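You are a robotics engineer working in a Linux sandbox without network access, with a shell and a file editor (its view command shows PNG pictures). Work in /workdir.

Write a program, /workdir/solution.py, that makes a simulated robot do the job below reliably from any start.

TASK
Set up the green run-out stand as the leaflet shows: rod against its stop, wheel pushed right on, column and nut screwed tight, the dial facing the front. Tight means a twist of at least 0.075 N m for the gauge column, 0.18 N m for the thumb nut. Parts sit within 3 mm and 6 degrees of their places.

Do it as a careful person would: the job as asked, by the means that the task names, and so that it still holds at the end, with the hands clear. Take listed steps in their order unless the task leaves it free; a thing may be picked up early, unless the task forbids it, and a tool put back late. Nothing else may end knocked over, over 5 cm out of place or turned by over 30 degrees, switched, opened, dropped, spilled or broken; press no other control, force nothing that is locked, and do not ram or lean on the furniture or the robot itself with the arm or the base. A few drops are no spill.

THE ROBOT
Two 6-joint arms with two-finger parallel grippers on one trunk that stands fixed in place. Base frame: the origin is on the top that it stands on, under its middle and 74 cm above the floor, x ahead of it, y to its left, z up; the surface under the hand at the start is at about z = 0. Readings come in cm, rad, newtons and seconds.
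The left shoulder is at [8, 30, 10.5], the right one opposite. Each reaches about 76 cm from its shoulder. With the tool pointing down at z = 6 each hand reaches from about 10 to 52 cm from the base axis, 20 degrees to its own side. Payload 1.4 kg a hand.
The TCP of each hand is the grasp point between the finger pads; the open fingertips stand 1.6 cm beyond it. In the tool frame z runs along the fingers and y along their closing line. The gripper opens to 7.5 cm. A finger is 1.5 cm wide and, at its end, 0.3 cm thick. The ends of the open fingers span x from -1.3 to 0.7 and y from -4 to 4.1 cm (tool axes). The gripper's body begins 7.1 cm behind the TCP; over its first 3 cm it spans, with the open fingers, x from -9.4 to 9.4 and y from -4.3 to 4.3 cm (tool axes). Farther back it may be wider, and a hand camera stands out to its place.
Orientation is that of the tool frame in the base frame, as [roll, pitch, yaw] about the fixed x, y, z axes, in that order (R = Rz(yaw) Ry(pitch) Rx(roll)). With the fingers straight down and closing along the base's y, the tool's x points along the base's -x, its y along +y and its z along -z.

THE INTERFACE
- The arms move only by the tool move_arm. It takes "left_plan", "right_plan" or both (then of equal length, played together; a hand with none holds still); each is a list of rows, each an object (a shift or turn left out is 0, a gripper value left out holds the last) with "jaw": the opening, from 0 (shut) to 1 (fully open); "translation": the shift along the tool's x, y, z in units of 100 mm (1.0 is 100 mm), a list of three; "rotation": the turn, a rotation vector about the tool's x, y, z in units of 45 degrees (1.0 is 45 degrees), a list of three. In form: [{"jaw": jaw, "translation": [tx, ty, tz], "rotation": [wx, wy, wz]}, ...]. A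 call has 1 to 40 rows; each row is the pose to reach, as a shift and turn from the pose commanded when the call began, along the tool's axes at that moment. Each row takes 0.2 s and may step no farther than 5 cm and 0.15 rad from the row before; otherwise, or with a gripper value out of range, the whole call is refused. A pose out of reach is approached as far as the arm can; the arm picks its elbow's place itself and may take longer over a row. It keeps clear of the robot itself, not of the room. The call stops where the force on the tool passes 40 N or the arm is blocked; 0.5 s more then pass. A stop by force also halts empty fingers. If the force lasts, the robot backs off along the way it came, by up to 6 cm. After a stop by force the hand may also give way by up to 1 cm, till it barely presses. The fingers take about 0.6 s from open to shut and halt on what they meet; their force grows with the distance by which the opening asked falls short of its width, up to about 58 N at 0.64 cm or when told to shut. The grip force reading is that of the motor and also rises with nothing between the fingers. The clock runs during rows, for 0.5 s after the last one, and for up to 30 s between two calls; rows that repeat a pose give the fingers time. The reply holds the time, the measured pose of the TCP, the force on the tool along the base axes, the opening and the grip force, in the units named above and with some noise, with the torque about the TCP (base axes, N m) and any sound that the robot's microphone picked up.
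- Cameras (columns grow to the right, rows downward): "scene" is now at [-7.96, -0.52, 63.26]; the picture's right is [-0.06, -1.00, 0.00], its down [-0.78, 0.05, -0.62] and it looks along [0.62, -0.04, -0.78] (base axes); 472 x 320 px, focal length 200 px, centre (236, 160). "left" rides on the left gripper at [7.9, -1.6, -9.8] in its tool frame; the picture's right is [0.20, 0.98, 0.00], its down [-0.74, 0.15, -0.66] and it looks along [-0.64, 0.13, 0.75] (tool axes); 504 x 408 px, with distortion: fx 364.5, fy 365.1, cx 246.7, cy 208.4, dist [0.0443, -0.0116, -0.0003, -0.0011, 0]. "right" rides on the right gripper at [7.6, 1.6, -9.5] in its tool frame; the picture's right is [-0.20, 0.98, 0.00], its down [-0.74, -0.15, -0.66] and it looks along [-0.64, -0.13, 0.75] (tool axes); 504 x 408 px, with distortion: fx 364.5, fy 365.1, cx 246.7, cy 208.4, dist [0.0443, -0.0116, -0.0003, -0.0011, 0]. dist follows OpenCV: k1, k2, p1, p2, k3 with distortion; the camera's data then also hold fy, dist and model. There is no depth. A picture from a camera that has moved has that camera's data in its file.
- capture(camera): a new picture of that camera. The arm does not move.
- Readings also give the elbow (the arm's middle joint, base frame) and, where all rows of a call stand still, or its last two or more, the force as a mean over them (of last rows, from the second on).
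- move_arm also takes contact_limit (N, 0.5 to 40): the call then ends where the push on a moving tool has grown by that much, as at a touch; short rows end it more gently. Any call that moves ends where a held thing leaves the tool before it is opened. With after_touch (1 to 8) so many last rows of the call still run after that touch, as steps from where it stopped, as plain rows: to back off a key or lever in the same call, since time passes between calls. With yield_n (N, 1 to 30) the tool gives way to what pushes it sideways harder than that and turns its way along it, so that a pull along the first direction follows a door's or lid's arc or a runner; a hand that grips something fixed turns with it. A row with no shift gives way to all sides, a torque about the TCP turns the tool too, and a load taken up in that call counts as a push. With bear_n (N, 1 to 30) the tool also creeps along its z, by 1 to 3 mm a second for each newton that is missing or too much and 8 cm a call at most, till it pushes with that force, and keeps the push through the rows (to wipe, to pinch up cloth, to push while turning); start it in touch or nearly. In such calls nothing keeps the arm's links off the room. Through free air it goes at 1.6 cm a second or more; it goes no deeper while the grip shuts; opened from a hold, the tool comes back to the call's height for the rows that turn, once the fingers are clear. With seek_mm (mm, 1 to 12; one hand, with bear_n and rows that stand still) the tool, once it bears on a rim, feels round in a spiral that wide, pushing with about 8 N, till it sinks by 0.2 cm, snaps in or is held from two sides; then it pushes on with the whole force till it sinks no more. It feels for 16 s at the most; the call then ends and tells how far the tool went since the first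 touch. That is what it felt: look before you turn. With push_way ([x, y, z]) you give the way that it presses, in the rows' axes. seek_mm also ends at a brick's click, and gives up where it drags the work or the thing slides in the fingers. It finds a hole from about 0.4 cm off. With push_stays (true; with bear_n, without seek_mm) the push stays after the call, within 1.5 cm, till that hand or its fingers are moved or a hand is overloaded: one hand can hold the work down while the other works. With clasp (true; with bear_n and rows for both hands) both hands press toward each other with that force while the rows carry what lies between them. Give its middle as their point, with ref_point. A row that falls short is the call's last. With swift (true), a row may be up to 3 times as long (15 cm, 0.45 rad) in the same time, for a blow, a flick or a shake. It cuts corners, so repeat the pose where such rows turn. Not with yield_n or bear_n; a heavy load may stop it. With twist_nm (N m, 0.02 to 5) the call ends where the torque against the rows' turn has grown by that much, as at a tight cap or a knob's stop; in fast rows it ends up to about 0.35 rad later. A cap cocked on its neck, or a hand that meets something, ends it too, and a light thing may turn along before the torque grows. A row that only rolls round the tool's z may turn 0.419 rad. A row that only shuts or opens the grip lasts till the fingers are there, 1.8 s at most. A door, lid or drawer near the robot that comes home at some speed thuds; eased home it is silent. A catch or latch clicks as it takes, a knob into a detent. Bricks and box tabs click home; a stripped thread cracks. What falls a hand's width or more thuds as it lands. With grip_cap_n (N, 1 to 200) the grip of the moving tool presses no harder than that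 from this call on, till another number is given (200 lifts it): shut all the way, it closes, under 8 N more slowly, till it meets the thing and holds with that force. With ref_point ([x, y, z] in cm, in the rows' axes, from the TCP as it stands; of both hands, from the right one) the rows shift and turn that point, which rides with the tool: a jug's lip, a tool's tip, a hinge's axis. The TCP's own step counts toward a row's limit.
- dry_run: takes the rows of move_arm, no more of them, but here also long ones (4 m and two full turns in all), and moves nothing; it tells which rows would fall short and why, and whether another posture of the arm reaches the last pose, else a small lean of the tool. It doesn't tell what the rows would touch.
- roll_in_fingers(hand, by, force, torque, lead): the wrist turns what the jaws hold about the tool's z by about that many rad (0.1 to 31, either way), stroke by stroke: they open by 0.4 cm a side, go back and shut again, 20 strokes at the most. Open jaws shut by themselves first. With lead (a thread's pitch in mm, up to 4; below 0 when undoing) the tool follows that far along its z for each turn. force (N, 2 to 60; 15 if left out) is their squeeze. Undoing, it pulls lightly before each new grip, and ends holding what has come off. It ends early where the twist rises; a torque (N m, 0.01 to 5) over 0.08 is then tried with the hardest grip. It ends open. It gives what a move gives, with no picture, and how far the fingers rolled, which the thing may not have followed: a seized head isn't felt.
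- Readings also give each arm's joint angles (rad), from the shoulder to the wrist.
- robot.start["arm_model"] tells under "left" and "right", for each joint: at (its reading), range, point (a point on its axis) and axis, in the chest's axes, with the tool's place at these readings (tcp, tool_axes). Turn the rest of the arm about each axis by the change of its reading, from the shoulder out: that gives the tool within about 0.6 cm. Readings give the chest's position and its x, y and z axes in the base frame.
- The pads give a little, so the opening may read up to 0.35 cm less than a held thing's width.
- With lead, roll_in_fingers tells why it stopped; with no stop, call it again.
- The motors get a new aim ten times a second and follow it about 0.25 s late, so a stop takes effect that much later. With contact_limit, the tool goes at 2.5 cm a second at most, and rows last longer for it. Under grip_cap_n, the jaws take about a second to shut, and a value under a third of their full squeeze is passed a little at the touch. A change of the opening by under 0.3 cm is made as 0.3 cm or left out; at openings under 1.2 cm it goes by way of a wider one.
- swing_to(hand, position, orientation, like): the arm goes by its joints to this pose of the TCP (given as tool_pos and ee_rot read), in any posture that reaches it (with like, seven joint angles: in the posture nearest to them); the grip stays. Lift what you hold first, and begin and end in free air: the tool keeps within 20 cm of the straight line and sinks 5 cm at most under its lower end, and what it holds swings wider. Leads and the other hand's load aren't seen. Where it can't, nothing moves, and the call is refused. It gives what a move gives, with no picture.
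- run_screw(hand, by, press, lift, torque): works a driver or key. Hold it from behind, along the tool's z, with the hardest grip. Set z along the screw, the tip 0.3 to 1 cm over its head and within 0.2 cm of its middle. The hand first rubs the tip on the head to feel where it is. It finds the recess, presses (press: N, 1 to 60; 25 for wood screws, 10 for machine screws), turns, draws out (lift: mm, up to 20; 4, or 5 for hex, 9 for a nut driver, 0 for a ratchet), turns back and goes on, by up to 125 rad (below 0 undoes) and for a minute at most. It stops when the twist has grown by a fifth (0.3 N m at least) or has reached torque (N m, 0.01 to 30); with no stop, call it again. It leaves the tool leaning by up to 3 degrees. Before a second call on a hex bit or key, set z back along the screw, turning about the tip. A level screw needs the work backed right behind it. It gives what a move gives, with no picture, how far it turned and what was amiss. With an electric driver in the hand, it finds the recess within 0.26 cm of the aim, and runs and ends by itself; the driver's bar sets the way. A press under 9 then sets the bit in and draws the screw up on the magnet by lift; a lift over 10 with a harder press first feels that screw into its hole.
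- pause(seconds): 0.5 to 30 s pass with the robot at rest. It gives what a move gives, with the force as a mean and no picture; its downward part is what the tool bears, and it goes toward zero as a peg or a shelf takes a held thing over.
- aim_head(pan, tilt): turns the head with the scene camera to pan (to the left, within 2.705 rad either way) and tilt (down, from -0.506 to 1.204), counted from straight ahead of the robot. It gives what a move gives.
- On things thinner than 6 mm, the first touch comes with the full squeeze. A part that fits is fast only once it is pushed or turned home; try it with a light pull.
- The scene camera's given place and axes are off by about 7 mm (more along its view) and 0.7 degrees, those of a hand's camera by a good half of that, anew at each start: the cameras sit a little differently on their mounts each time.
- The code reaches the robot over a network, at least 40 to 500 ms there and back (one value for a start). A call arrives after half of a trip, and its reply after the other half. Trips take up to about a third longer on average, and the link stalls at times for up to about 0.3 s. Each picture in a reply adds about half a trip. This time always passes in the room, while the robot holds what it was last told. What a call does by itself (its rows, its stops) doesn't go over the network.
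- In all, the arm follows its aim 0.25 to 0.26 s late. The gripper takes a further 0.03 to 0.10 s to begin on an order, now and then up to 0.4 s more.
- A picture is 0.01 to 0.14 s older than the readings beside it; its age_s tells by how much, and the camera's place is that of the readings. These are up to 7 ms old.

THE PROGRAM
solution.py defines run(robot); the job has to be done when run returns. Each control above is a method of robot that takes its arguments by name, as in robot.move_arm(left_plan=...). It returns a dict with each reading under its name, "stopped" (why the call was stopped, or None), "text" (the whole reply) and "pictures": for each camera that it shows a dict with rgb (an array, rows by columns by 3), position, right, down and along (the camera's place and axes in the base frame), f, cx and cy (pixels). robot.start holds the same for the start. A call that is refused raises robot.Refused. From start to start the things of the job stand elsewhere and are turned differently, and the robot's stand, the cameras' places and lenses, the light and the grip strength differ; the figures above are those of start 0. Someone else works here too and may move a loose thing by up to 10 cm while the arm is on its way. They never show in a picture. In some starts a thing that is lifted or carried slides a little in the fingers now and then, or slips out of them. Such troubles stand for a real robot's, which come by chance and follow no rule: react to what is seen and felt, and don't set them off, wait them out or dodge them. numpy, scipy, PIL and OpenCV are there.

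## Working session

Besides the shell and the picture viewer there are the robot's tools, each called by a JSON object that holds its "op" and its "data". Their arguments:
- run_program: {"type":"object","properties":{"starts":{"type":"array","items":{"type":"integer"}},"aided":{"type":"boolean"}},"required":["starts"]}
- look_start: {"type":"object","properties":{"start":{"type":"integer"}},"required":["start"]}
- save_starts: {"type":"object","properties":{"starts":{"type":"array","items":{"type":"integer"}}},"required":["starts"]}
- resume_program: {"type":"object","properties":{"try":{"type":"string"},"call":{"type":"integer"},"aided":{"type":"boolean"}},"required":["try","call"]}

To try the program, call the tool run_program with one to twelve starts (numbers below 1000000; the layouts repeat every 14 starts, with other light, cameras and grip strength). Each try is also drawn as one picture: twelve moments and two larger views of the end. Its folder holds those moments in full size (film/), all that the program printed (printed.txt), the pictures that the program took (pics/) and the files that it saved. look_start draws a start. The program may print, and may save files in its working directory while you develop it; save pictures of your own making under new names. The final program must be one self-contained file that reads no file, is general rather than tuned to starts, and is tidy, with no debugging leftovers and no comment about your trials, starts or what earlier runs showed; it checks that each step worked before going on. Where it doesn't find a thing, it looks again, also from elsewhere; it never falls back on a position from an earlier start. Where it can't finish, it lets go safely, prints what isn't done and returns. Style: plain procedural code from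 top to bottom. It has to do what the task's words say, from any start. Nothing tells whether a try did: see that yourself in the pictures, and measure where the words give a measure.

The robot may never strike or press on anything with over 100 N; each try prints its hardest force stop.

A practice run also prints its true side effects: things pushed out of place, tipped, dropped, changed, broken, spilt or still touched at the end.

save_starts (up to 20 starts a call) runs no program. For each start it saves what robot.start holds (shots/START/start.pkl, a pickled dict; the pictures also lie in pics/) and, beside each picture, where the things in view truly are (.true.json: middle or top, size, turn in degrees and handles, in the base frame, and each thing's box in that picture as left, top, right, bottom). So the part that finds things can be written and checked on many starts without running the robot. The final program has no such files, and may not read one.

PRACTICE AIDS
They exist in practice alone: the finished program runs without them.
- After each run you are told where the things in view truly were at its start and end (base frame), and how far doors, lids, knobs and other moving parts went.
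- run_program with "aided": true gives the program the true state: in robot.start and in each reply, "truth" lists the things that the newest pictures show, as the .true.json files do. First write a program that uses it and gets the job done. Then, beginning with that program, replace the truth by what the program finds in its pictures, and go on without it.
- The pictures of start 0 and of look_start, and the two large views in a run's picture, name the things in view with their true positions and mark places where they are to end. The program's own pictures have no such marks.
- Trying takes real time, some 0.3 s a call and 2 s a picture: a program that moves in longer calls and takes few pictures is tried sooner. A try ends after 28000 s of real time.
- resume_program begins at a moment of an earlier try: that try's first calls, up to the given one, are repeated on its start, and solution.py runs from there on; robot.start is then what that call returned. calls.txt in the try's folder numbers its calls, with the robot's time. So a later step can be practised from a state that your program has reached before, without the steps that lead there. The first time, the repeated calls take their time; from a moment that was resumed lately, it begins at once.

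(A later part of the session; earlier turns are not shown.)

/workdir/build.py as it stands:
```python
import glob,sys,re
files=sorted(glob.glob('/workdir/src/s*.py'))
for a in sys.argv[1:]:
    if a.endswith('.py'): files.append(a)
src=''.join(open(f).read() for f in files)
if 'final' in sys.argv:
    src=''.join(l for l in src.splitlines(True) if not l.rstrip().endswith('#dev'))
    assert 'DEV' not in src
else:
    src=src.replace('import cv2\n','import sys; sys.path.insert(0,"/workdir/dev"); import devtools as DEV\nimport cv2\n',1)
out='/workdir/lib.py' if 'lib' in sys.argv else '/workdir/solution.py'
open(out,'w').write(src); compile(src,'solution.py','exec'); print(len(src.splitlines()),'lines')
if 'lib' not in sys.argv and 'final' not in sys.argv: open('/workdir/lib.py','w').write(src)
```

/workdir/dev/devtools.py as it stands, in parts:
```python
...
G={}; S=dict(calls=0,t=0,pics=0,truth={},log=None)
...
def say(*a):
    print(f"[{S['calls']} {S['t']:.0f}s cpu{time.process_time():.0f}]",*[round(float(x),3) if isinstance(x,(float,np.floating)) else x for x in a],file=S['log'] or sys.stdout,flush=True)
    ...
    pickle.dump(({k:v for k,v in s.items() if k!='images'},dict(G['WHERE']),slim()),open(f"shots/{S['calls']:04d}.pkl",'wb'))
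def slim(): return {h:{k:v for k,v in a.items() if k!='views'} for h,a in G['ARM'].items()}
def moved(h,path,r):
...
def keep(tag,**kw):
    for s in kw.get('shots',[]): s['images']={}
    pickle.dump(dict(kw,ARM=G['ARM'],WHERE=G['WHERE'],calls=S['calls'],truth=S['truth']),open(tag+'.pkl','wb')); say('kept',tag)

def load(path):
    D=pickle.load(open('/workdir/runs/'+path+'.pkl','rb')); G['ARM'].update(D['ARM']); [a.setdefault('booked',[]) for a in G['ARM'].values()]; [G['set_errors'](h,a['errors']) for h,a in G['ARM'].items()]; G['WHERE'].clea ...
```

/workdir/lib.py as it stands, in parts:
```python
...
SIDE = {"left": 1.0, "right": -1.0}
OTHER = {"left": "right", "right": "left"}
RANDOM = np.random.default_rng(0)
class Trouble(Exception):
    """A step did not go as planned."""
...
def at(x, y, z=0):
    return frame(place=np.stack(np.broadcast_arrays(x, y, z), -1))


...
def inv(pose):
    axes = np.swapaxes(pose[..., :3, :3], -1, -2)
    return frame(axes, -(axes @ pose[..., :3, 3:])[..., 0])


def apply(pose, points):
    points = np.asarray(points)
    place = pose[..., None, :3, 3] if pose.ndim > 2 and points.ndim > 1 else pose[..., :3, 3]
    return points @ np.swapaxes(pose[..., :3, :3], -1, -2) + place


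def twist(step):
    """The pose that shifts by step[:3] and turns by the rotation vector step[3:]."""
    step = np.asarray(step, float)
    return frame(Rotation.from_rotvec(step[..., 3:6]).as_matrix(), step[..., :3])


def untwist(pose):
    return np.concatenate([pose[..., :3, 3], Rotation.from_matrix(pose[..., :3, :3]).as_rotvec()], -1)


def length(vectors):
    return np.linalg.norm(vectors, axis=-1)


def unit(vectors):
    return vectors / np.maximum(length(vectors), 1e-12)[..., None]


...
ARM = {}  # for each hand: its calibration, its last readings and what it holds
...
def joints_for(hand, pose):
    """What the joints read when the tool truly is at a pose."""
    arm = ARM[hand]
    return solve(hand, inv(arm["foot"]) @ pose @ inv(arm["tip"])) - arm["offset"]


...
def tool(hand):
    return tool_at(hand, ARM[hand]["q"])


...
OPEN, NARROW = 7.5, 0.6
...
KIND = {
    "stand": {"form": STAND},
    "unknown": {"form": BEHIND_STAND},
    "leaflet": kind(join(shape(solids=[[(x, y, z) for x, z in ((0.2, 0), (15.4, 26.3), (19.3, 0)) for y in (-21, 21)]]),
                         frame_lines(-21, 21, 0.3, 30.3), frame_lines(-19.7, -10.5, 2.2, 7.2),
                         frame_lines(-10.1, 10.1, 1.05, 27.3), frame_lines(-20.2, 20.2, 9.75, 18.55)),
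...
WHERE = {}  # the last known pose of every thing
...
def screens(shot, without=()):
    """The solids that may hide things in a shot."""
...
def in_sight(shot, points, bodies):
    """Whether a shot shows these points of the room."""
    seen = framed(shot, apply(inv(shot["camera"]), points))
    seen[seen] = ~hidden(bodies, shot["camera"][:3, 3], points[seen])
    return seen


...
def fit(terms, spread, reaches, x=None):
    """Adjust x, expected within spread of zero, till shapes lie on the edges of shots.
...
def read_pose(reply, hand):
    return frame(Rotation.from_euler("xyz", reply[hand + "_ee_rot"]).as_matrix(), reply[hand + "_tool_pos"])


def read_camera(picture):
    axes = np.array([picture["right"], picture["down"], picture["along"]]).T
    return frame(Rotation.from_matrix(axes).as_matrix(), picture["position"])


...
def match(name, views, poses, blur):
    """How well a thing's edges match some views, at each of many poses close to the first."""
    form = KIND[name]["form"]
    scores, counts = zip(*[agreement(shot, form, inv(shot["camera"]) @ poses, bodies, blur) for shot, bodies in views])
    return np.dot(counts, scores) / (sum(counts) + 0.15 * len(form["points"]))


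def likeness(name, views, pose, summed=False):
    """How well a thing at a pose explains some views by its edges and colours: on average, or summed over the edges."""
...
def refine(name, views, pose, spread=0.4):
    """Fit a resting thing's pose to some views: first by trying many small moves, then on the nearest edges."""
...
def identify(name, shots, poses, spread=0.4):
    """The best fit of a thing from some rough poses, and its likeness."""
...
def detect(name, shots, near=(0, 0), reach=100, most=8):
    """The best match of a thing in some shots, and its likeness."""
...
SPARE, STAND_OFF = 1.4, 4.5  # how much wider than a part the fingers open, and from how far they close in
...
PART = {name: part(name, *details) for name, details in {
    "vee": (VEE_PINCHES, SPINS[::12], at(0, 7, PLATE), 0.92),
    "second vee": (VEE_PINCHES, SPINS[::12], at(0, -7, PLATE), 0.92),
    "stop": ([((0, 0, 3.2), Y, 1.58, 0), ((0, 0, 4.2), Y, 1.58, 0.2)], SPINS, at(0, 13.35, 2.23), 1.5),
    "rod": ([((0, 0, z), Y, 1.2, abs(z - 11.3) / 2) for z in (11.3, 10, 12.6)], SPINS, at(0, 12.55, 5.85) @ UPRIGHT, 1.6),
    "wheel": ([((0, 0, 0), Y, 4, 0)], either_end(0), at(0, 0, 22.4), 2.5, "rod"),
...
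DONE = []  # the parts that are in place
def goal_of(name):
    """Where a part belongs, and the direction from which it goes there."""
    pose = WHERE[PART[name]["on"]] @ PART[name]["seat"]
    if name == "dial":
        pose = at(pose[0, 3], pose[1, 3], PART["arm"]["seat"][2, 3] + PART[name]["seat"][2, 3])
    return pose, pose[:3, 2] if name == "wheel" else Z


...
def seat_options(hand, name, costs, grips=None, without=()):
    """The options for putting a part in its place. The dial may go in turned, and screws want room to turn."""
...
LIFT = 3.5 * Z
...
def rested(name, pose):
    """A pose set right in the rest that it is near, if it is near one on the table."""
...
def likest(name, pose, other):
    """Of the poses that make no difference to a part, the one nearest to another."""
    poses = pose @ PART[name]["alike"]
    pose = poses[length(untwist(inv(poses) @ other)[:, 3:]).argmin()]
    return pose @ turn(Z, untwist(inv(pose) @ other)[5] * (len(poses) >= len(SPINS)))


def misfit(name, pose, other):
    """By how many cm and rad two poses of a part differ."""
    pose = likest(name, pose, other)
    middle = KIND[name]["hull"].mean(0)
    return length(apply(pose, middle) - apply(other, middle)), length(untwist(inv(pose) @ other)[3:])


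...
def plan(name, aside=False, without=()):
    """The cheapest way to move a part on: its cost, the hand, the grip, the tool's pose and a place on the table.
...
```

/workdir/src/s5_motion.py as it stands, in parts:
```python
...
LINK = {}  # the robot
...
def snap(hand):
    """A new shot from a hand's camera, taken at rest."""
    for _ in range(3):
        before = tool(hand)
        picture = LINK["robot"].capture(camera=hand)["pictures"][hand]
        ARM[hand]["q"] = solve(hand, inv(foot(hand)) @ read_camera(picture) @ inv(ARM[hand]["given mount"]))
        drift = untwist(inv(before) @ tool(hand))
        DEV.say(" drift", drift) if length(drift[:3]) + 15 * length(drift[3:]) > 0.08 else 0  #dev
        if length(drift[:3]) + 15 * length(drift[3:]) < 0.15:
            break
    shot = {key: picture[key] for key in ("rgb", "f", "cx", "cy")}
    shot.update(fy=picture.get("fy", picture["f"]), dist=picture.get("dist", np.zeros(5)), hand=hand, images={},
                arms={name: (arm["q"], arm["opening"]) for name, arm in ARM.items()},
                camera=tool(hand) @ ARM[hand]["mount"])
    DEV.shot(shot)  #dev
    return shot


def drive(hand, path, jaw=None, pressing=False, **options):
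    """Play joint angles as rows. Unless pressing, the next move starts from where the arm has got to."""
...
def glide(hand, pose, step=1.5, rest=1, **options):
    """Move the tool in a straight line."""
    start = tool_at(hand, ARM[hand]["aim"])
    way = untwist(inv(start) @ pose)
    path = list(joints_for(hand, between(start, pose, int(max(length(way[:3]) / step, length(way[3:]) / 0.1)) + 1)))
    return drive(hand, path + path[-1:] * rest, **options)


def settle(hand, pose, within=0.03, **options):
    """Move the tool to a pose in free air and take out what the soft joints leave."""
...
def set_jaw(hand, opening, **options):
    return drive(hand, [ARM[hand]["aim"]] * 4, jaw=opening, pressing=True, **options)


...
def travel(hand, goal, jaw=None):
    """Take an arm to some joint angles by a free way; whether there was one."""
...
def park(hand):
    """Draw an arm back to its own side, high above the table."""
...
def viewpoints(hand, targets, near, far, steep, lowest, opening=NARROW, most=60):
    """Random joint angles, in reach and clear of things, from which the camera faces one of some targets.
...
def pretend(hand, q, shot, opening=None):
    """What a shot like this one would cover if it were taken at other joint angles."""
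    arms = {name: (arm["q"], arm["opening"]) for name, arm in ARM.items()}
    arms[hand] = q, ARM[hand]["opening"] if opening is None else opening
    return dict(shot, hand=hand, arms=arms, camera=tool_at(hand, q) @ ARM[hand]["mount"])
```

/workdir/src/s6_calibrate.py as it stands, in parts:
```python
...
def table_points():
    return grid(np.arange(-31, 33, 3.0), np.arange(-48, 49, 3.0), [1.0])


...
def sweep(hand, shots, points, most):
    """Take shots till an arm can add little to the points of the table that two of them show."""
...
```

View /workdir/tmp/leaf0.png

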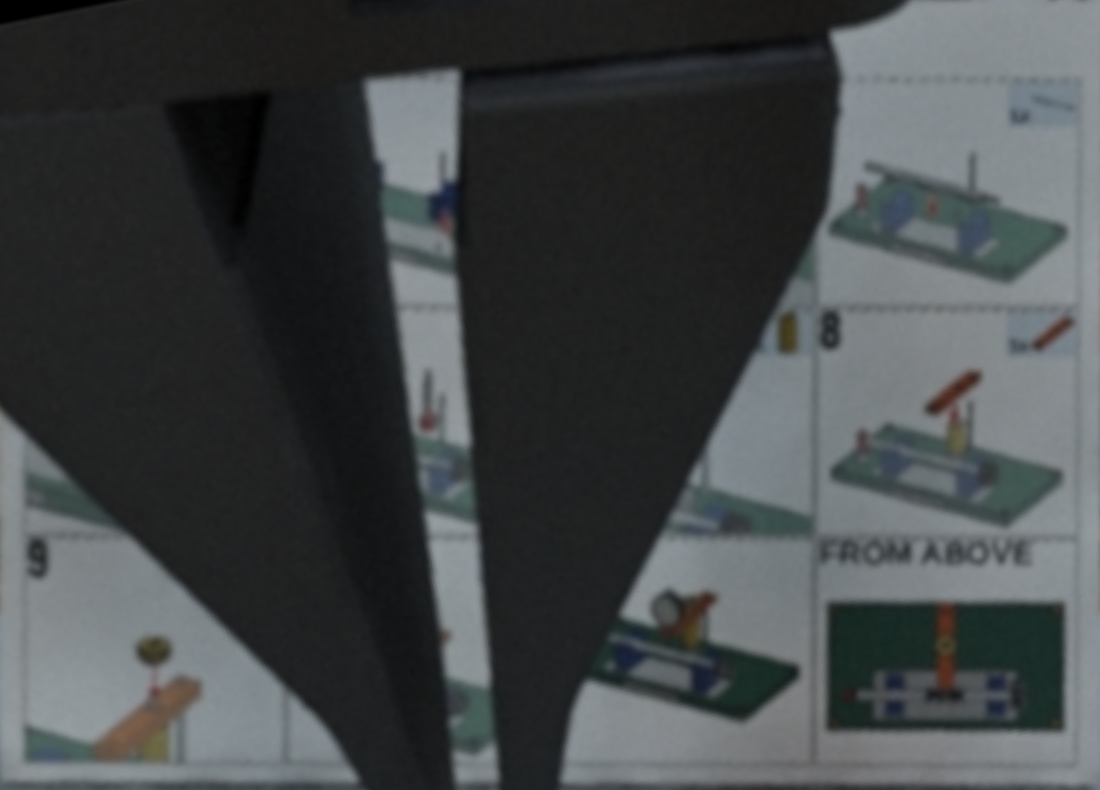

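```bash
cd /workdir; python - <<'E'
import re
p='src/s5_motion.py'; s=open(p).read()
s=s.replace('''                camera=tool(hand) @ ARM[hand]["mount"])
    DEV.shot(shot)  #dev
''','''                camera=tool(hand) @ ARM[hand]["mount"])
    ARM[hand]["shot"] = shot
    DEV.shot(shot)  #dev
''')
open(p,'w').write(s)
p='dev/devtools.py'; s=open(p).read()
s=s.replace("if k!='views'}","if k not in('views','shot')}")
s=s.replace("    pickle.dump(dict(kw,ARM=","    for a in G['ARM'].values():\n        if 'shot' in a: a['shot']['images']={}\n    pickle.dump(dict(kw,DONE=G.get('DONE'),ARM=")
s=s.replace("S['calls']=D['calls'];","S['calls']=D['calls']; G['DONE'][:]=D.get('DONE') or []; [G['ARM'][s['hand']].setdefault('shot',s) for s in D.get('shots',[])];")
open(p,'w').write(s)
E
cat > src/s8b_handle.py <<'E'


# ---------------------------------------------------------------- looking at parts

def marks(name, pose=None):
    """A few points on a thing."""
    hull = KIND[name]["hull"]
    return apply(WHERE[name] if pose is None else pose, hull[::len(hull) // 40 + 1])


def face(hand, points, without, shots=(), near=19, steep=0.5, lowest=11.5):
    """Take a camera to where it shows some points well, from another side than some shots; whether it got there."""
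    middle, offers = points.mean(0), []
    for far in (near + 9, near + 22):
        for q in viewpoints(hand, middle, near, far, steep, lowest, OPEN):
            view = pretend(hand, q, ARM[hand]["shot"], OPEN)
            way = view["camera"][:3, 3] - middle
            side = min([1] + [length(np.cross(unit(way), unit(shot["camera"][:3, 3] - middle))) for shot in shots])
            seen = in_sight(view, points, screens(view, without)).mean()
            offers.append((seen ** 2 * (0.2 + side) / length(way) / (12 + length(q - ARM[hand]["q"])), q))
        if len(offers) > 20:
            break
    return any(travel(hand, q, jaw=OPEN) for _, q in sorted(offers, key=lambda offer: -offer[0])[:5])


def anchor(shot, without=()):
    """Fix a shot's camera on the stand and the parts that are in place, as far as they show."""
    seen = inv(shot["camera"])
    terms = [(shot, KIND[name]["form"], lambda x, pose=seen @ WHERE[name]: inv(twist(x)) @ pose, screens(shot, (name,)))
             for name in ["stand"] + DONE if name not in without]
    x, _, good, counts = fit(terms, [0.12] * 3 + [0.004] * 3, (6, 4, 3, 2))
    DEV.say("anchor", shot["hand"], x, good, counts)  #dev
    if good.sum() > max(40, 0.55 * counts.sum()):
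        shot["camera"] = shot["camera"] @ twist(x)
    return shot


def close_shots(name, near):
    """Two shots of the place where a thing was last seen, by the nearer hand if it can."""
    shots = []
    for hand in sorted(SIDE, key=lambda hand: length(ARM[hand]["base"][:3, 3] - marks(name).mean(0))):
        if len(shots) < 2:
            park(OTHER[hand])
        while len(shots) < 2 and face(hand, marks(name), (name,), shots, near):
            shots.append(anchor(snap(hand), (name,)))
    return shots


def look(name):
    """Find a part anew: where it was, else round there, else anywhere on the table."""
    enough = 0.72 * KIND[name]["sure"]
    for reach in (14, 25, 100, 100):
        shots = close_shots(name, 19)
        score, pose = identify(name, shots, [WHERE[name]])
        DEV.say("look", name, score, untwist(pose), misfit(name, pose, WHERE[name]))  #dev
        if score > enough + 0.12:
            WHERE[name] = pose
            return
        if reach > 14:
            shots += close_shots(name, 33)
        for hand in SIDE if reach > 25 else ():
            park(OTHER[hand])
            sweep(hand, shots, table_points(), 12)
        other, found = detect(name, shots, marks(name).mean(0)[:2], reach)
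        DEV.say("search", name, reach, other)  #dev
        if score > max(enough, other - 0.03):
            WHERE[name] = pose
            return
        if other > 0.8 * enough:
            WHERE[name] = found
    raise Trouble(f"the {name} is nowhere to be seen")


def measure(hand, shots):
    """Find how a part sits in the fingers; gives its likeness."""
    arm, name = ARM[hand], ARM[hand]["holds"]
    views = [(shot, screens(shot, (name,))) for shot in shots]
    held = shots[0]["camera"] @ inv(arm["mount"])
    grip = arm["grip"]
    for size, blur in ((0.5, 2), (0.15, 1)):
        steps = RANDOM.normal(0, size, (600, 6)) * (1, 0.2, 1, 0.03, 0.3, 0.03)
        steps[:200] *= 0.3
        steps[0] = 0
        grip = twist(steps[match(name, views, held @ twist(steps) @ grip, blur).argmax()]) @ grip
    found = []
    for start in (arm["grip"], grip):
        terms = [(shot, KIND[name]["form"], lambda x, seen=inv(shot["camera"]) @ held: seen @ twist(x) @ start, bodies)
                 for shot, bodies in views]
        x, _, good, counts = fit(terms, [0.2, 0.1, 0.2, 0.02, 0.04, 0.02], (4, 3, 2, 2))
        found.append((likeness(name, views, held @ twist(x) @ start), twist(x) @ start))
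        DEV.say("measure", name, found[-1][0], untwist(found[-1][1] @ inv(arm["grip"])), good, counts)  #dev
    score, grip = max(found, key=lambda each: each[0])
    WHERE[name] = held @ grip
    arm["grip"] = inv(tool(hand)) @ WHERE[name]
    DEV.say("held", name, untwist(WHERE[name]), "fk", untwist(inv(tool(hand)) @ held))  #dev
    return score


# ---------------------------------------------------------------- picking up and putting down

def reach(hand, poses, jaw=None):
    """Take the tool to the first of some poses, with the other arm out of the way of them all."""
    ARM[hand]["booked"] = list(joints_for(hand, np.array(poses)))
    park(OTHER[hand])
    if not travel(hand, ARM[hand]["booked"][0], jaw):
        raise Trouble(f"the {hand} arm finds no free way")


def pick(name, step):
    """Take a part as planned and lift it."""
    hand, grip, width = step["hand"], PART[name]["grips"][step["grip"]], PART[name]["widths"][step["grip"]]
    arm, pose = ARM[hand], step["tool"]
    reach(hand, [pose @ at(0, 0, -STAND_OFF), pose], min(width + SPARE, OPEN))
    shot = snap(hand)
    views = [(shot, screens(shot, (name,)))]
    seen = refine(name, views, WHERE[name], 0.25)
    score, (shift, angle) = likeness(name, views, seen), misfit(name, seen, WHERE[name])
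    DEV.say("stand-off", name, score, shift, angle, untwist(seen))  #dev
    if score < 0.6 * KIND[name]["sure"] or shift > 0.9 or angle > 0.2:
        raise Trouble(f"the {name} is not where it was")
    middle = KIND[name]["middle"]
    level = rested(name, seen)
    level = at(0, 0, np.clip(apply(seen, middle)[2] - apply(level, middle)[2], -0.3, 0.3)) @ level
    WHERE[name] = likest(name, level, pose @ grip)
    pose = WHERE[name] @ inv(grip)
    settle(hand, pose @ at(0, 0, -2.8), 0.15)
    settle(hand, pose, 0.1, step=0.7)
    set_jaw(hand, 0)
    DEV.say("gripped", name, arm["opening"], width)  #dev
    if abs(arm["opening"] - width + 0.15) > 0.4:
        raise Trouble(f"the fingers did not close on the {name}")
    slip = untwist(inv(tool(hand)) @ pose)
    arm.update(holds=name, grip=twist(slip * (1, 0, 1, 0, 1, 0)) @ grip, width=width)
    glide(hand, at(*LIFT) @ pose, 0.7)


def release(hand):
    """Open the fingers and draw them back."""
    arm = ARM[hand]
    pose = tool(hand)
    drive(hand, [arm["q"]] * 2, pressing=True)
    arm["holds"] = None
    set_jaw(hand, min(arm["width"] + SPARE, OPEN))
    arm["aim"] = arm["q"]
    glide(hand, pose @ at(0, 0, -STAND_OFF), 0.7)
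    arm["booked"] = []


def fitting(hand, name):
    """The tool's pose that puts the held part in its place."""
    arm = ARM[hand]
    costs, tools = seat_options(hand, name, np.zeros(1), (arm["grip"][None], np.array([arm["width"]])))
    if costs[0] == np.inf:
        raise Trouble(f"the {name} cannot be put in place as it is held")
    return tools[0]


def hover(hand, name):
    """Hold a part just off its seat and measure it there with both cameras; gives its pose when seated."""
    arm, other = ARM[hand], OTHER[hand]
    goal, way = goal_of(name)
    pose, depth = fitting(hand, name), PART[name]["depth"]
    goal = likest(name, goal, pose @ arm["grip"])
    reach(hand, [at(*way * (depth + 1.5)) @ pose, pose, pose @ at(0, 0, -STAND_OFF)])
    shots = [anchor(snap(hand))]
    if face(other, np.r_[marks(name), marks(name, goal)], (name,), shots, 16, 0.25, 7):
        shots.append(anchor(snap(other)))
    measure(hand, shots)
    return goal
E
cat > dev/main_x3.py <<'E'

def run(robot):
    robot = DEV.start(robot, globals()); LINK['robot'] = robot
    DEV.load('009_start0/survey')
    import pickle
    WHERE.pop('leaflet'); WHERE.update(pickle.load(open('/workdir/tmp/det0.pkl', 'rb')))
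    name = 'vee'
    look(name); step = plan(name); DEV.say(step); hand = step['hand']; arm = ARM[hand]
    pick(name, step)
    goal = hover(hand, name)
    settle(hand, at(0, 0, 1.4) @ goal @ inv(arm['grip']))
    measure(hand, [anchor(snap(hand)), anchor(snap(OTHER[hand]))])
    settle(hand, at(0, 0, 1.2) @ goal @ inv(arm['grip']))
    DEV.keep('hover', goal=goal)
    log = []
    for z in (0.8, 0.4, 0, -0.4, -0.8):
        glide(hand, at(0, 0, z) @ goal @ inv(arm['grip']), 0.2, pressing=True)
        DEV.say('z', z, untwist(WHERE[name] @ inv(goal))[3:], WHERE[name][:3, 3])
    measure(hand, [anchor(snap(hand)), anchor(snap(OTHER[hand]))])
    q0 = arm['aim'].copy()
    for k in range(24):
        d = RANDOM.normal(0, 0.012, 6) * (1, 1, 1, 2, 2, 2)
        r = drive(hand, [q0 + d] * 4, pressing=True)
        log.append((arm['aim'], arm['q'], arm['force'], arm['torque']))
    pickle.dump(log, open('k.pkl', 'wb'))
    release(hand)
    look(name)
E
python build.py dev/main_x3.py
```

```text
1577 lines
```

{"op": "resume_program", "data": {"try": "009_start0", "call": 123, "aided": true}}

```text
start 0: the program ran to its end; ended at 360 s after 68 calls; force stops 0; side effects: none; picture: runs/016_start0/film.png
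truly, at the start (base frame, cm): dowelled vee block middle [16.1, 18.8, 2.3], turned 64.0 degrees; dowelled vee block middle [27.0, 30.6, 2.3], turned 95.0 degrees; end stop middle [38.2, -38.0, 3.7], turned -84.0 degrees; test rod middle [44.4, 32.6, 3.2], turned -79.0 degrees; turning wheel middle [38.5, 27.4, 4.2], turned -79.0 degrees; height sleeve middle [47.4, -17.2, 2.5], turned -88.0 degrees; gauge arm middle [43.7, -28.8, 0.7], turned -90.0 degrees; dial gauge middle [40.0, -13.8, 3.2], turned -112.0 degrees; gauge column middle [16.2, -24.1, 0.9], turned -147.0 degrees; thumb nut middle [29.5, -28.2, 0.8], turned 48.0 degrees; cradle board middle [40.9, 31.9, 1.6], turned -79.0 degrees; gauge board middle [42.2, -37.6, 2.8], turned -84.0 degrees; leaflet middle [62.4, 2.1, 13.3], turned -90.0 degrees
truly, at the end (base frame, cm): dowelled vee block middle [30.0, 3.5, 4.5], turned 89.0 degrees; dowelled vee block middle [27.0, 30.6, 2.3], turned 95.0 degrees; end stop middle [38.2, -38.0, 3.7], turned -84.0 degrees; test rod middle [44.4, 32.6, 3.2], turned -79.0 degrees; turning wheel middle [38.5, 27.4, 4.2], turned -79.0 degrees; height sleeve middle [47.4, -17.2, 2.5], turned -88.0 degrees; gauge arm middle [43.7, -28.8, 0.7], turned -90.0 degrees; dial gauge middle [40.0, -13.8, 3.2], turned -112.0 degrees; gauge column middle [16.2, -24.1, 0.9], turned -147.0 degrees; thumb nut middle [29.5, -28.2, 0.8], turned 48.0 degrees; cradle board middle [40.9, 31.9, 1.6], turned -79.0 degrees; leaflet middle [62.4, 2.1, 13.3], turned -90.0 degrees; gauge board middle [42.2, -37.6, 2.8], turned -84.0 degrees
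```

```bash
cd /workdir; cut -c1-230 runs/016_start0/log.txt | grep -v "^\[1[6-8][0-9].* mv l 4 " 
```

```text
[124 252s cpu1]  mv l 13 [-12.6   23.73  11.82] lag [-0.15 -0.09 -0.  ] [-0.001  0.007  0.002] F [-0.1  0.5 -0.1] T [ 0.05 -0.02 -0.02] w 7.5 0.0 
[125 252s cpu1] anchor left [-0.06   0.027 -0.019 -0.001 -0.002 -0.001] [21] [35]
[126 258s cpu1]  mv l 24 [-14.3   27.64  11.8 ] lag [-0.    0.02 -0.09] [-0.002  0.005 -0.001] F [-0.7 -0.5 -0.5] T [0.03 0.02 0.01] w 7.5 0.0 
[127 258s cpu1]  drift [-0.015 -0.108 -0.054  0.     0.003 -0.   ]
[128 258s cpu1] anchor left [0.034 0.05  0.017 0.    0.001 0.003] [251] [296]
[128 258s cpu1] look vee 0.683 [-13.86   22.175  -0.085  -0.005  -0.002  -0.457] (np.float64(0.14716164090080883), np.float64(0.012111560679455506))
[128 258s cpu1] {'cost': np.float64(1.8311463242098045), 'hand': 'left', 'grip': np.int64(135), 'tool': array([[ -0.897,   0.442,  -0.   , -14.042],
       [  0.442,   0.897,   0.   ,  22.274],
       [  0.   ,   0.   ,  -1.   ,   2.55 ],
       [  0.   ,   0.   ,   0.   ,   1.   ]]), 'place': None}
[129 264s cpu2]  mv l 20 [-14.13  22.24   6.97] lag [0.09 0.03 0.08] [-0.001 -0.01  -0.004] F [-0.4  0.7 -0.1] T [ 0.02 -0.01 -0.02] w 4.0 0.1 
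[130 264s cpu2] stand-off vee 0.75 0.219 0.009 [-14.009  22.352  -0.056   0.001   0.     -0.463]
[131 266s cpu2]  mv l 3 [-14.22  22.44   5.28] lag [0.04 0.   0.01] [ 0.001 -0.001 -0.   ] F [ 0.8 -0.7  0.8] T [-0.02  0.02 -0.03] w 4.0 0.3 
[132 268s cpu2]  mv l 5 [-14.13  22.4    2.55] lag [-0.06  0.04 -0.06] [0.003 0.001 0.002] F [ 0.7 -1.2  0.7] T [0.02 0.   0.  ] w 4.0 0.0 
[133 270s cpu2]  mv l 4 [-14.09  22.35   2.55] lag [-0.04  0.05  0.01] [ 0.002  0.001 -0.   ] F [0.5 0.3 1.4] T [-0.02 -0.1   0.  ] w 2.58 58.5 
[133 270s cpu2] gripped vee 2.58 2.6
[134 272s cpu2]  mv l 6 [-14.26  22.49   5.69] lag [ 0.08 -0.06  0.3 ] [-0.001 -0.003  0.002] F [ 0.5 -0.6 -1.1] T [ 0.01 -0.02 -0.01] w 2.58 58.2 
[135 277s cpu2]  mv l 18 [0.02 7.1  7.45] lag [-0.09 -0.1  -0.23] [-0.003  0.006  0.002] F [-2.   0.3 -1.3] T [ 0.02 -0.01  0.03] w 2.58 58.0 
[136 277s cpu2] anchor left [-0.067 -0.003  0.014 -0.001 -0.001  0.001] [194] [203]
[137 282s cpu2]  mv r 19 [-2.17 -7.18 14.44] lag [-0.19  0.   -0.15] [-0.004  0.005  0.003] F [0.2 1.2 0.9] T [-0.01  0.04 -0.03] w 7.5 0.0 
[138 282s cpu2]  drift [-0.174  0.217 -0.062 -0.     0.004 -0.002]
[139 282s cpu2] anchor right [ 0.003  0.087 -0.117  0.002 -0.005  0.004] [185] [214]
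[139 282s cpu2] measure vee 0.729 [-0.012 -0.002 -0.034 -0.001  0.002  0.   ] [88 72] [97 74]
[139 282s cpu2] measure vee 0.729 [-0.012 -0.003 -0.034 -0.001  0.002  0.   ] [88 72] [97 74]
[139 282s cpu2] held vee [ 0.176  7.015  4.874  0.004 -0.004 -0.002] fk [-0.061 -0.09  -0.001  0.     0.     0.002]
[140 284s cpu2]  mv l 2 [-0.09  7.09  6.11] lag [-0.06 -0.    0.05] [ 0.    -0.002 -0.001] F [ 1.2 -0.9 -1. ] T [ 0.03 -0.02 -0.03] w 2.58 57.6 
[141 285s cpu2]  mv l 2 [-0.12  7.08  6.11] lag [-0.03  0.01  0.06] [ 0.    -0.004 -0.001] F [-0.1 -0.7 -1.3] T [ 0.03  0.   -0.04] w 2.58 57.5 
[142 286s cpu2]  mv l 2 [-0.15  7.07  6.01] lag [0.   0.02 0.16] [-0.005  0.002 -0.   ] F [ 2.  -0.6  0.5] T [ 0.    0.04 -0.02] w 2.58 58.1 
[143 288s cpu2]  mv l 2 [-0.19  7.08  6.02] lag [0.04 0.01 0.14] [-0.005  0.    -0.002] F [ 1.  -0.6 -1.2] T [-0.02 -0.01 -0.01] w 2.58 57.8 
[144 288s cpu2] anchor left [-0.047  0.052  0.089 -0.001 -0.     0.   ] [174] [189]
[145 288s cpu2]  drift [-0.179  0.228 -0.061  0.002  0.004 -0.002]
[146 288s cpu2] anchor right [-0.003  0.079 -0.097  0.002 -0.005  0.004] [154] [169]
[146 288s cpu2] measure vee 0.688 [ 0.076  0.075 -0.008 -0.011  0.003 -0.014] [86 71] [108  74]
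[146 288s cpu2] measure vee 0.684 [ 0.063  0.092  0.002 -0.     0.001 -0.003] [82 71] [97 74]
[146 288s cpu2] held vee [0.009 7.071 3.437 0.015 0.003 0.016] fk [-0.116 -0.027  0.024 -0.    -0.001  0.   ]
[147 291s cpu2]  mv l 2 [-0.22  7.01  6.09] lag [ 0.03  0.03 -0.11] [ 0.004  0.    -0.   ] F [ 1.1 -1.9 -0.4] T [ 0.01  0.   -0.01] w 2.58 57.6 
[148 292s cpu2]  mv l 2 [-0.26  7.07  6.05] lag [ 0.07 -0.02 -0.06] [ 0.004 -0.004 -0.   ] F [ 0.3 -0.7 -1.1] T [0.04 0.   0.05] w 2.58 58.2 
[149 293s cpu2]  mv l 2 [-0.18  7.1   6.07] lag [-0.01 -0.06 -0.08] [-0.001  0.003 -0.   ] F [-0.6  0.  -2.1] T [0.   0.04 0.03] w 2.58 57.7 
[150 294s cpu2]  mv l 2 [-0.2   7.07  6.07] lag [ 0.01 -0.03 -0.09] [ 0.001  0.001 -0.   ] F [-2.   1.  -1.7] T [0.02 0.02 0.02] w 2.58 58.0 
[150 294s cpu2] kept hover
[151 296s cpu2]  mv l 4 [-0.07  6.94  5.81] lag [-0.12  0.1  -0.23] [ 0.006  0.007 -0.   ] F [-0.4  0.1  0.5] T [-0.01  0.01 -0.01] w 2.58 57.9 
[151 296s cpu2] z 0.8 [-0.006 -0.007  0.   ] [0.136 6.885 3.232]
[152 297s cpu2]  mv l 3 [-0.13  7.06  5.5 ] lag [-0.06 -0.01 -0.32] [ 0.002  0.005 -0.   ] F [0.2 0.6 0.3] T [-0.02  0.01 -0.01] w 2.58 58.0 
[152 297s cpu2] z 0.4 [-0.002 -0.005  0.   ] [0.072 7.009 2.918]
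[153 299s cpu2]  mv l 3 [-0.14  7.02  4.97] lag [-0.05  0.02 -0.18] [ 0.001  0.003 -0.   ] F [-0.6  0.5  0.2] T [0.07 0.03 0.  ] w 2.58 58.2 
[153 299s cpu2] z 0 [-0.001 -0.003  0.   ] [0.057 6.977 2.385]
[154 300s cpu2]  mv l 4 [-0.12  7.04  4.77] lag [-0.07  0.01 -0.38] [ 0.001  0.003 -0.   ] F [-0.8 -0.9  2. ] T [ 0.11  0.02 -0.04] w 2.58 57.6 
[154 300s cpu2] z -0.4 [-0.001 -0.003  0.   ] [0.077 6.99  2.185]
[155 302s cpu2]  mv l 3 [-0.13  7.03  4.76] lag [-0.06  0.02 -0.78] [ 0.003  0.003 -0.   ] F [ 1.5 -0.6  4. ] T [ 0.11 -0.1   0.02] w 2.58 58.0 
[155 302s cpu2] z -0.8 [-0.003 -0.003  0.   ] [0.067 6.975 2.176]
[156 302s cpu2] anchor left [-0.024  0.048  0.047 -0.001  0.     0.002] [160] [172]
[157 302s cpu2]  drift [-0.169  0.218 -0.057  0.001  0.004 -0.002]
[158 302s cpu2] anchor right [-0.006  0.087 -0.088  0.001 -0.005  0.004] [125] [139]
[158 302s cpu2] measure vee 0.691 [ 0.113  0.026 -0.019 -0.     0.003 -0.001] [90 66] [108  74]
[158 302s cpu2] measure vee 0.692 [ 0.113  0.026 -0.02  -0.     0.003 -0.001] [90 66] [108  74]
[158 302s cpu2] held vee [ 0.034  6.99   2.217 -0.002 -0.     0.   ] fk [-0.075 -0.007  0.    -0.001 -0.     0.001]
[159 305s cpu2]  mv l 4 [-0.13  7.04  4.87] lag [-0.33 -0.19 -1.17] [-0.003  0.026  0.008] F [-0.4  0.8  4.8] T [ 0.16 -0.3  -0.02] w 2.58 57.6 
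[183 344s cpu3]  mv l 2 [-0.24  7.05  4.84] lag [-0.08  0.06 -0.09] [ 0.002 -0.    -0.002] F [-2.   2.5 -1.7] T [0.02 0.05 0.01] w 2.58 57.9 
[185 348s cpu3]  mv l 8 [-0.36  7.11  9.11] lag [-0.02  0.05  0.14] [-0.002 -0.004 -0.001] F [-0.8  0.9 -1.3] T [ 0.02 -0.02 -0.03] w 3.98 0.0 
[186 352s cpu3]  mv r 19 [  1.23 -26.    29.55] lag [-0.14 -0.19 -0.04] [ 0.005  0.001 -0.014] F [ 0.1 -0.3 -1.4] T [ 0.01 -0.03  0.04] w 7.5 0.0 
[187 355s cpu3]  mv l 6 [ 0.59  8.73 12.49] lag [0.04 0.04 0.04] [0.    0.004 0.003] F [ 1.6 -0.4  0.6] T [ 0.05 -0.02  0.02] w 7.47 0.1 
[188 355s cpu3] anchor left [-0.04  -0.008 -0.001  0.    -0.002  0.003] [230] [243]
[189 359s cpu3]  mv l 16 [ 2.14 12.71 11.97] lag [ 0.04 -0.02 -0.28] [ 0.004 -0.     0.002] F [ 0.3 -0.4 -0.2] T [0.06 0.   0.03] w 7.47 0.0 
[190 359s cpu3]  drift [ 0.008 -0.127  0.002  0.     0.002 -0.002]
[191 359s cpu3] anchor left [-0.017  0.137  0.116  0.005  0.     0.006] [294] [332]
[191 359s cpu3] look vee 0.764 [-0.011  6.987  2.21  -0.007 -0.    -0.011] (np.float64(0.10657165614806366), np.float64(0.01857259542985401))
```

View /workdir/runs/016_start0/film.png

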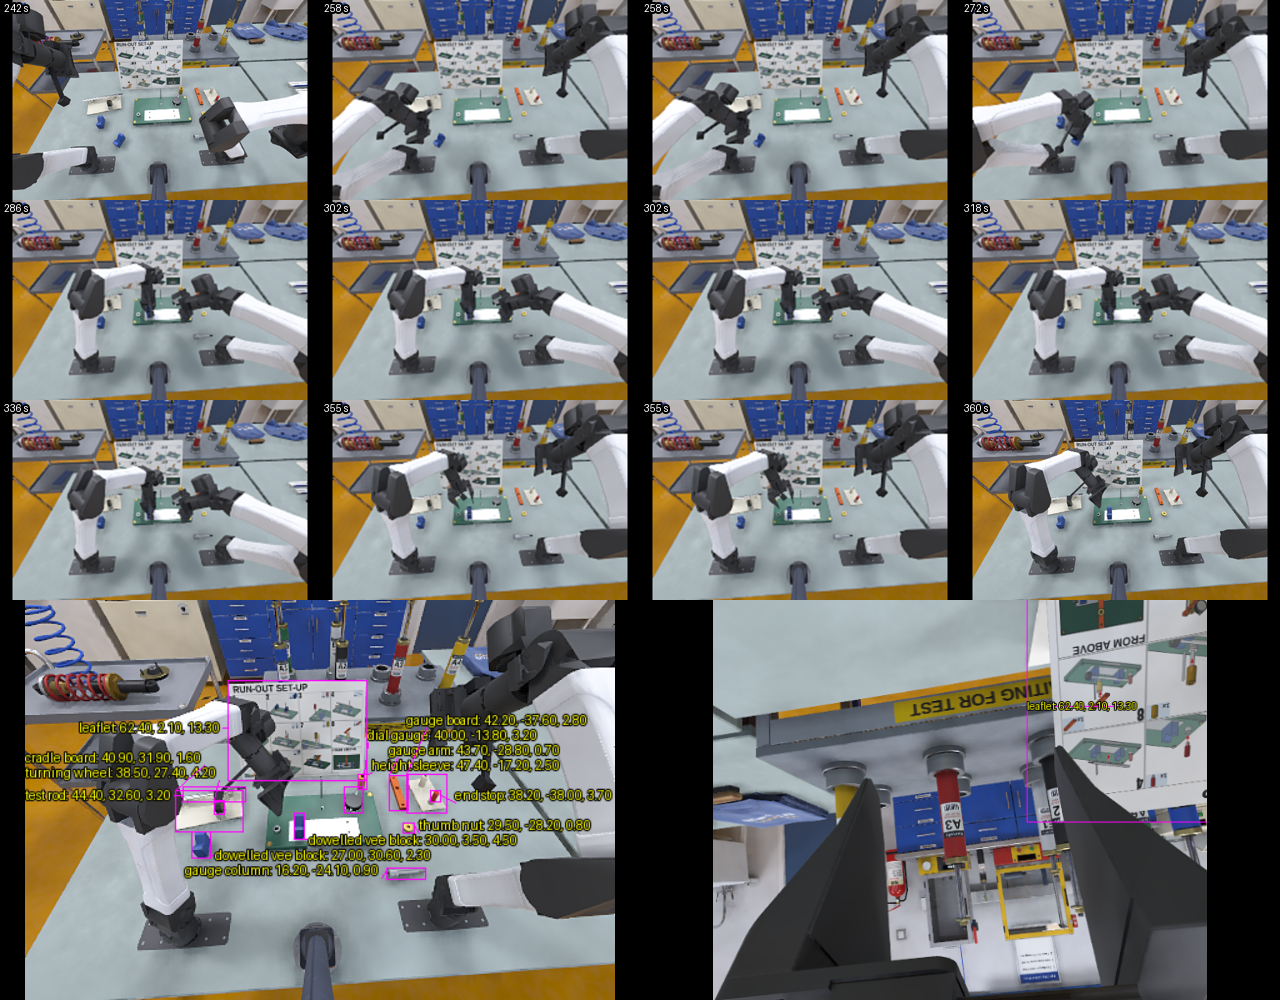

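```bash
cd /workdir/runs/016_start0; ls pics | tail -20; cat pics/$(ls pics | grep json | grep -v true | grep right | tail -1); echo; sed -n 136,140p calls.txt | cut -c1-400; cat printed.txt | head; python - <<'E'
import pickle,numpy as np
np.set_printoptions(precision=4,suppress=True,linewidth=200)
for n in (136,139,144,146):
    s,W,A=pickle.load(open(f'shots/{n:04d}.pkl','rb')); print(n,s['hand'],s['arms']['right'][0],s['arms']['left'][0])
E
```

```text
169_right.json
169_right.png
175_left.json
175_left.png
176_right.json
176_right.png
177_right.json
177_right.png
188_left.json
188_left.png
189_right.json
189_right.png
190_right.json
190_right.png
223_left.json
223_left.png
225_left.json
225_left.png
226_left.json
226_left.png
{"position": [27.57, -22.09, 17.87], "right": [-0.7883, -0.1255, -0.6024], "down": [-0.6081, 0.0089, 0.7938], "along": [-0.0943, 0.9921, -0.0832], "f": 364.5, "cx": 246.7, "cy": 208.4, "fy": 365.1, "dist": [0.0443, -0.0116, -0.0003, -0.0011, 0], "model": "radial", "age_s": 0.045}
136 276.9 s capture
137 281.9 s move_arm
138 282.2 s capture
139 282.6 s capture
140 284.0 s move_arm
136 left [-0.0027 -0.3535  1.4585  1.2966  1.5764  0.0021] [0.7151 0.4897 1.4146 1.2849 1.526  0.6896]
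139 right [ 0.7144 -0.698   2.4292  0.5109  1.2196 -1.3096] [0.7158 0.4879 1.4173 1.2835 1.5272 0.6903]
144 left [ 0.698  -0.6851  2.4225  0.5103  1.2031 -1.3202] [0.718  0.4939 1.466  1.233  1.5239 0.6962]
146 right [ 0.7147 -0.6983  2.4296  0.5109  1.2197 -1.3095] [0.718  0.4939 1.466  1.233  1.5239 0.6962]
```

```bash
cd /workdir; cat > dev/main_x4.py <<'E'

def run(robot):
    robot = DEV.start(robot, globals()); LINK['robot'] = robot
    DEV.load('009_start0/survey')
    import pickle
    WHERE.pop('leaflet'); WHERE.update(pickle.load(open('/workdir/tmp/det0.pkl', 'rb')))
    out = []
    for hand in SIDE:
        for k in range(9):
            c = viewpoints(hand, (0, 0, 3), 16, 40, 0.25, 9, OPEN)
            if not travel(hand, c[0]): continue
            r0 = dict(DEV.S['reply'])
            r = robot.pause(seconds=1.0)
            p = robot.capture(camera=hand)
            if k == 0: DEV.say(p.keys(), p['text'])
            pic = p['pictures'][hand]; pic.pop('rgb')
            out.append((hand, r0, r, pic))
            m = inv(read_pose(r, hand)) @ read_camera(pic)
            DEV.say(hand, np.array(r[hand + '_joint angles']), 'mount', untwist(m @ inv(ARM[hand]['given mount'])), 'creep', untwist(inv(read_pose(r0, hand)) @ read_pose(r, hand)))
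        park(hand)
    pickle.dump(out, open('m.pkl', 'wb'))
E
python build.py dev/main_x4.py
```

```text
1571 lines
```

{"op": "resume_program", "data": {"try": "009_start0", "call": 123}}

```text
start 0: the program ran to its end; ended at 370 s after 56 calls; force stops 0; side effects: none; picture: runs/017_start0/film.png
truly, at the start (base frame, cm): dowelled vee block middle [16.1, 18.8, 2.3], turned 64.0 degrees; dowelled vee block middle [27.0, 30.6, 2.3], turned 95.0 degrees; end stop middle [38.2, -38.0, 3.7], turned -84.0 degrees; test rod middle [44.4, 32.6, 3.2], turned -79.0 degrees; turning wheel middle [38.5, 27.4, 4.2], turned -79.0 degrees; height sleeve middle [47.4, -17.2, 2.5], turned -88.0 degrees; gauge arm middle [43.7, -28.8, 0.7], turned -90.0 degrees; dial gauge middle [40.0, -13.8, 3.2], turned -112.0 degrees; gauge column middle [16.2, -24.1, 0.9], turned -147.0 degrees; thumb nut middle [29.5, -28.2, 0.8], turned 48.0 degrees; cradle board middle [40.9, 31.9, 1.6], turned -79.0 degrees; gauge board middle [42.2, -37.6, 2.8], turned -84.0 degrees; leaflet middle [62.4, 2.1, 13.3], turned -90.0 degrees
truly, at the end (base frame, cm): dowelled vee block middle [16.1, 18.8, 2.3], turned 64.0 degrees; dowelled vee block middle [27.0, 30.6, 2.3], turned 95.0 degrees; end stop middle [38.2, -38.0, 3.7], turned -84.0 degrees; test rod middle [44.4, 32.6, 3.2], turned -79.0 degrees; turning wheel middle [38.5, 27.4, 4.2], turned -79.0 degrees; height sleeve middle [47.4, -17.2, 2.5], turned -88.0 degrees; gauge arm middle [43.7, -28.8, 0.7], turned -90.0 degrees; dial gauge middle [40.0, -13.8, 3.2], turned -112.0 degrees; gauge column middle [16.2, -24.1, 0.9], turned -147.0 degrees; thumb nut middle [29.5, -28.2, 0.8], turned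 48.0 degrees; gauge board middle [42.2, -37.6, 2.8], turned -84.0 degrees; cradle board middle [40.9, 31.9, 1.6], turned -79.0 degrees
```

```bash
cd /workdir; grep -v " mv " runs/017_start0/log.txt | cut -c1-250
```

```text
[126 254s cpu1] dict_keys(['stopped', 'text', 'taken', 'pictures']) taken
[126 254s cpu1] left [ 0.421 -0.461  0.     2.29   0.709  0.92   1.742] mount [-0.048 -0.048 -0.046  0.001  0.001 -0.   ] creep [0. 0. 0. 0. 0. 0.]
[129 262s cpu1] left [ 1.258 -0.466  0.     2.152  0.942  1.869 -0.03 ] mount [ 0.005 -0.097 -0.035  0.     0.001  0.   ] creep [0. 0. 0. 0. 0. 0.]
[132 268s cpu1] left [ 0.525 -0.949  0.     2.662  0.6    1.162 -1.662] mount [-0.021 -0.103 -0.046  0.001  0.002  0.   ] creep [ 0.004 -0.015  0.012  0.002  0.    -0.   ]
[135 274s cpu1] left [ 0.222  0.019  0.     1.972  1.101  0.679 -1.363] mount [-0.039 -0.134 -0.032  0.001  0.002 -0.001] creep [ 0.    -0.01   0.001  0.002 -0.     0.   ]
[138 282s cpu1] left [ 0.593 -0.117  0.     1.676  1.244  1.1    1.051] mount [-0.035 -0.059 -0.043  0.002  0.002 -0.   ] creep [ 0.002 -0.005 -0.008  0.     0.     0.   ]
[141 290s cpu1] left [ 1.265  0.279  0.     1.426  1.354  1.967 -0.625] mount [ 0.063 -0.119 -0.02   0.001  0.001 -0.   ] creep [-0.001 -0.005 -0.013  0.     0.     0.   ]
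[144 295s cpu1] left [ 0.853 -0.323  0.     2.059  0.904  1.457 -1.335] mount [-0.041 -0.166 -0.035  0.002  0.001  0.   ] creep [ 0.002 -0.004  0.009  0.     0.     0.   ]
[147 299s cpu1] left [ 0.81   0.176  0.     1.784  0.915  1.161 -1.618] mount [-0.041 -0.159 -0.017  0.002  0.002 -0.001] creep [0. 0. 0. 0. 0. 0.]
[150 306s cpu1] left [ 1.058 -0.691  0.     2.304  0.862  1.623  0.269] mount [-0.001 -0.082 -0.027  0.001  0.002 -0.001] creep [0. 0. 0. 0. 0. 0.]
[154 315s cpu1] dict_keys(['stopped', 'text', 'taken', 'pictures']) taken
[154 315s cpu1] right [ 0.183 -0.243  0.     2.274  0.724  0.778  0.777] mount [-0.029  0.006 -0.06  -0.    -0.    -0.   ] creep [-0.002 -0.007  0.006  0.     0.     0.   ]
[157 322s cpu1] right [ 1.321 -0.079  0.     1.869  1.018  2.098  0.702] mount [-0.023  0.096 -0.099  0.001  0.001  0.   ] creep [0.006 0.002 0.008 0.    0.    0.   ]
[160 327s cpu1] right [ 0.901 -0.059  0.     1.602  1.255  1.58   0.546] mount [ 0.021  0.083 -0.05  -0.     0.    -0.001] creep [-0.003  0.002 -0.009  0.001 -0.     0.002]
[163 334s cpu2] right [ 0.656  0.188  0.     1.714  1.141  1.056 -1.695] mount [-0.196  0.212 -0.002  0.001  0.003 -0.001] creep [0. 0. 0. 0. 0. 0.]
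[166 343s cpu2] right [ 0.695 -0.07   0.     1.943  0.871  1.464  1.262] mount [-0.068 -0.046 -0.054  0.001  0.001 -0.001] creep [ 0.009 -0.009  0.007  0.     0.     0.   ]
[169 349s cpu2] right [ 0.801  0.185  0.     1.628  1.058  1.407 -0.314] mount [-0.051  0.192 -0.048  0.001  0.    -0.   ] creep [0. 0. 0. 0. 0. 0.]
[172 354s cpu2] right [ 0.527  0.066  0.     1.92   0.89   0.911 -1.045] mount [-0.136  0.233  0.015 -0.     0.001 -0.002] creep [0. 0. 0. 0. 0. 0.]
[175 360s cpu2] right [ 1.025 -0.436  0.     1.819  1.274  1.735 -0.864] mount [-0.14   0.203 -0.112  0.001  0.002  0.001] creep [-0.011 -0.006 -0.006  0.002  0.     0.   ]
[178 366s cpu2] right [ 0.457 -0.047  0.     1.738  1.187  1.115  0.496] mount [ 0.     0.016 -0.039 -0.     0.    -0.   ] creep [-0.     0.005 -0.009  0.     0.     0.   ]
```

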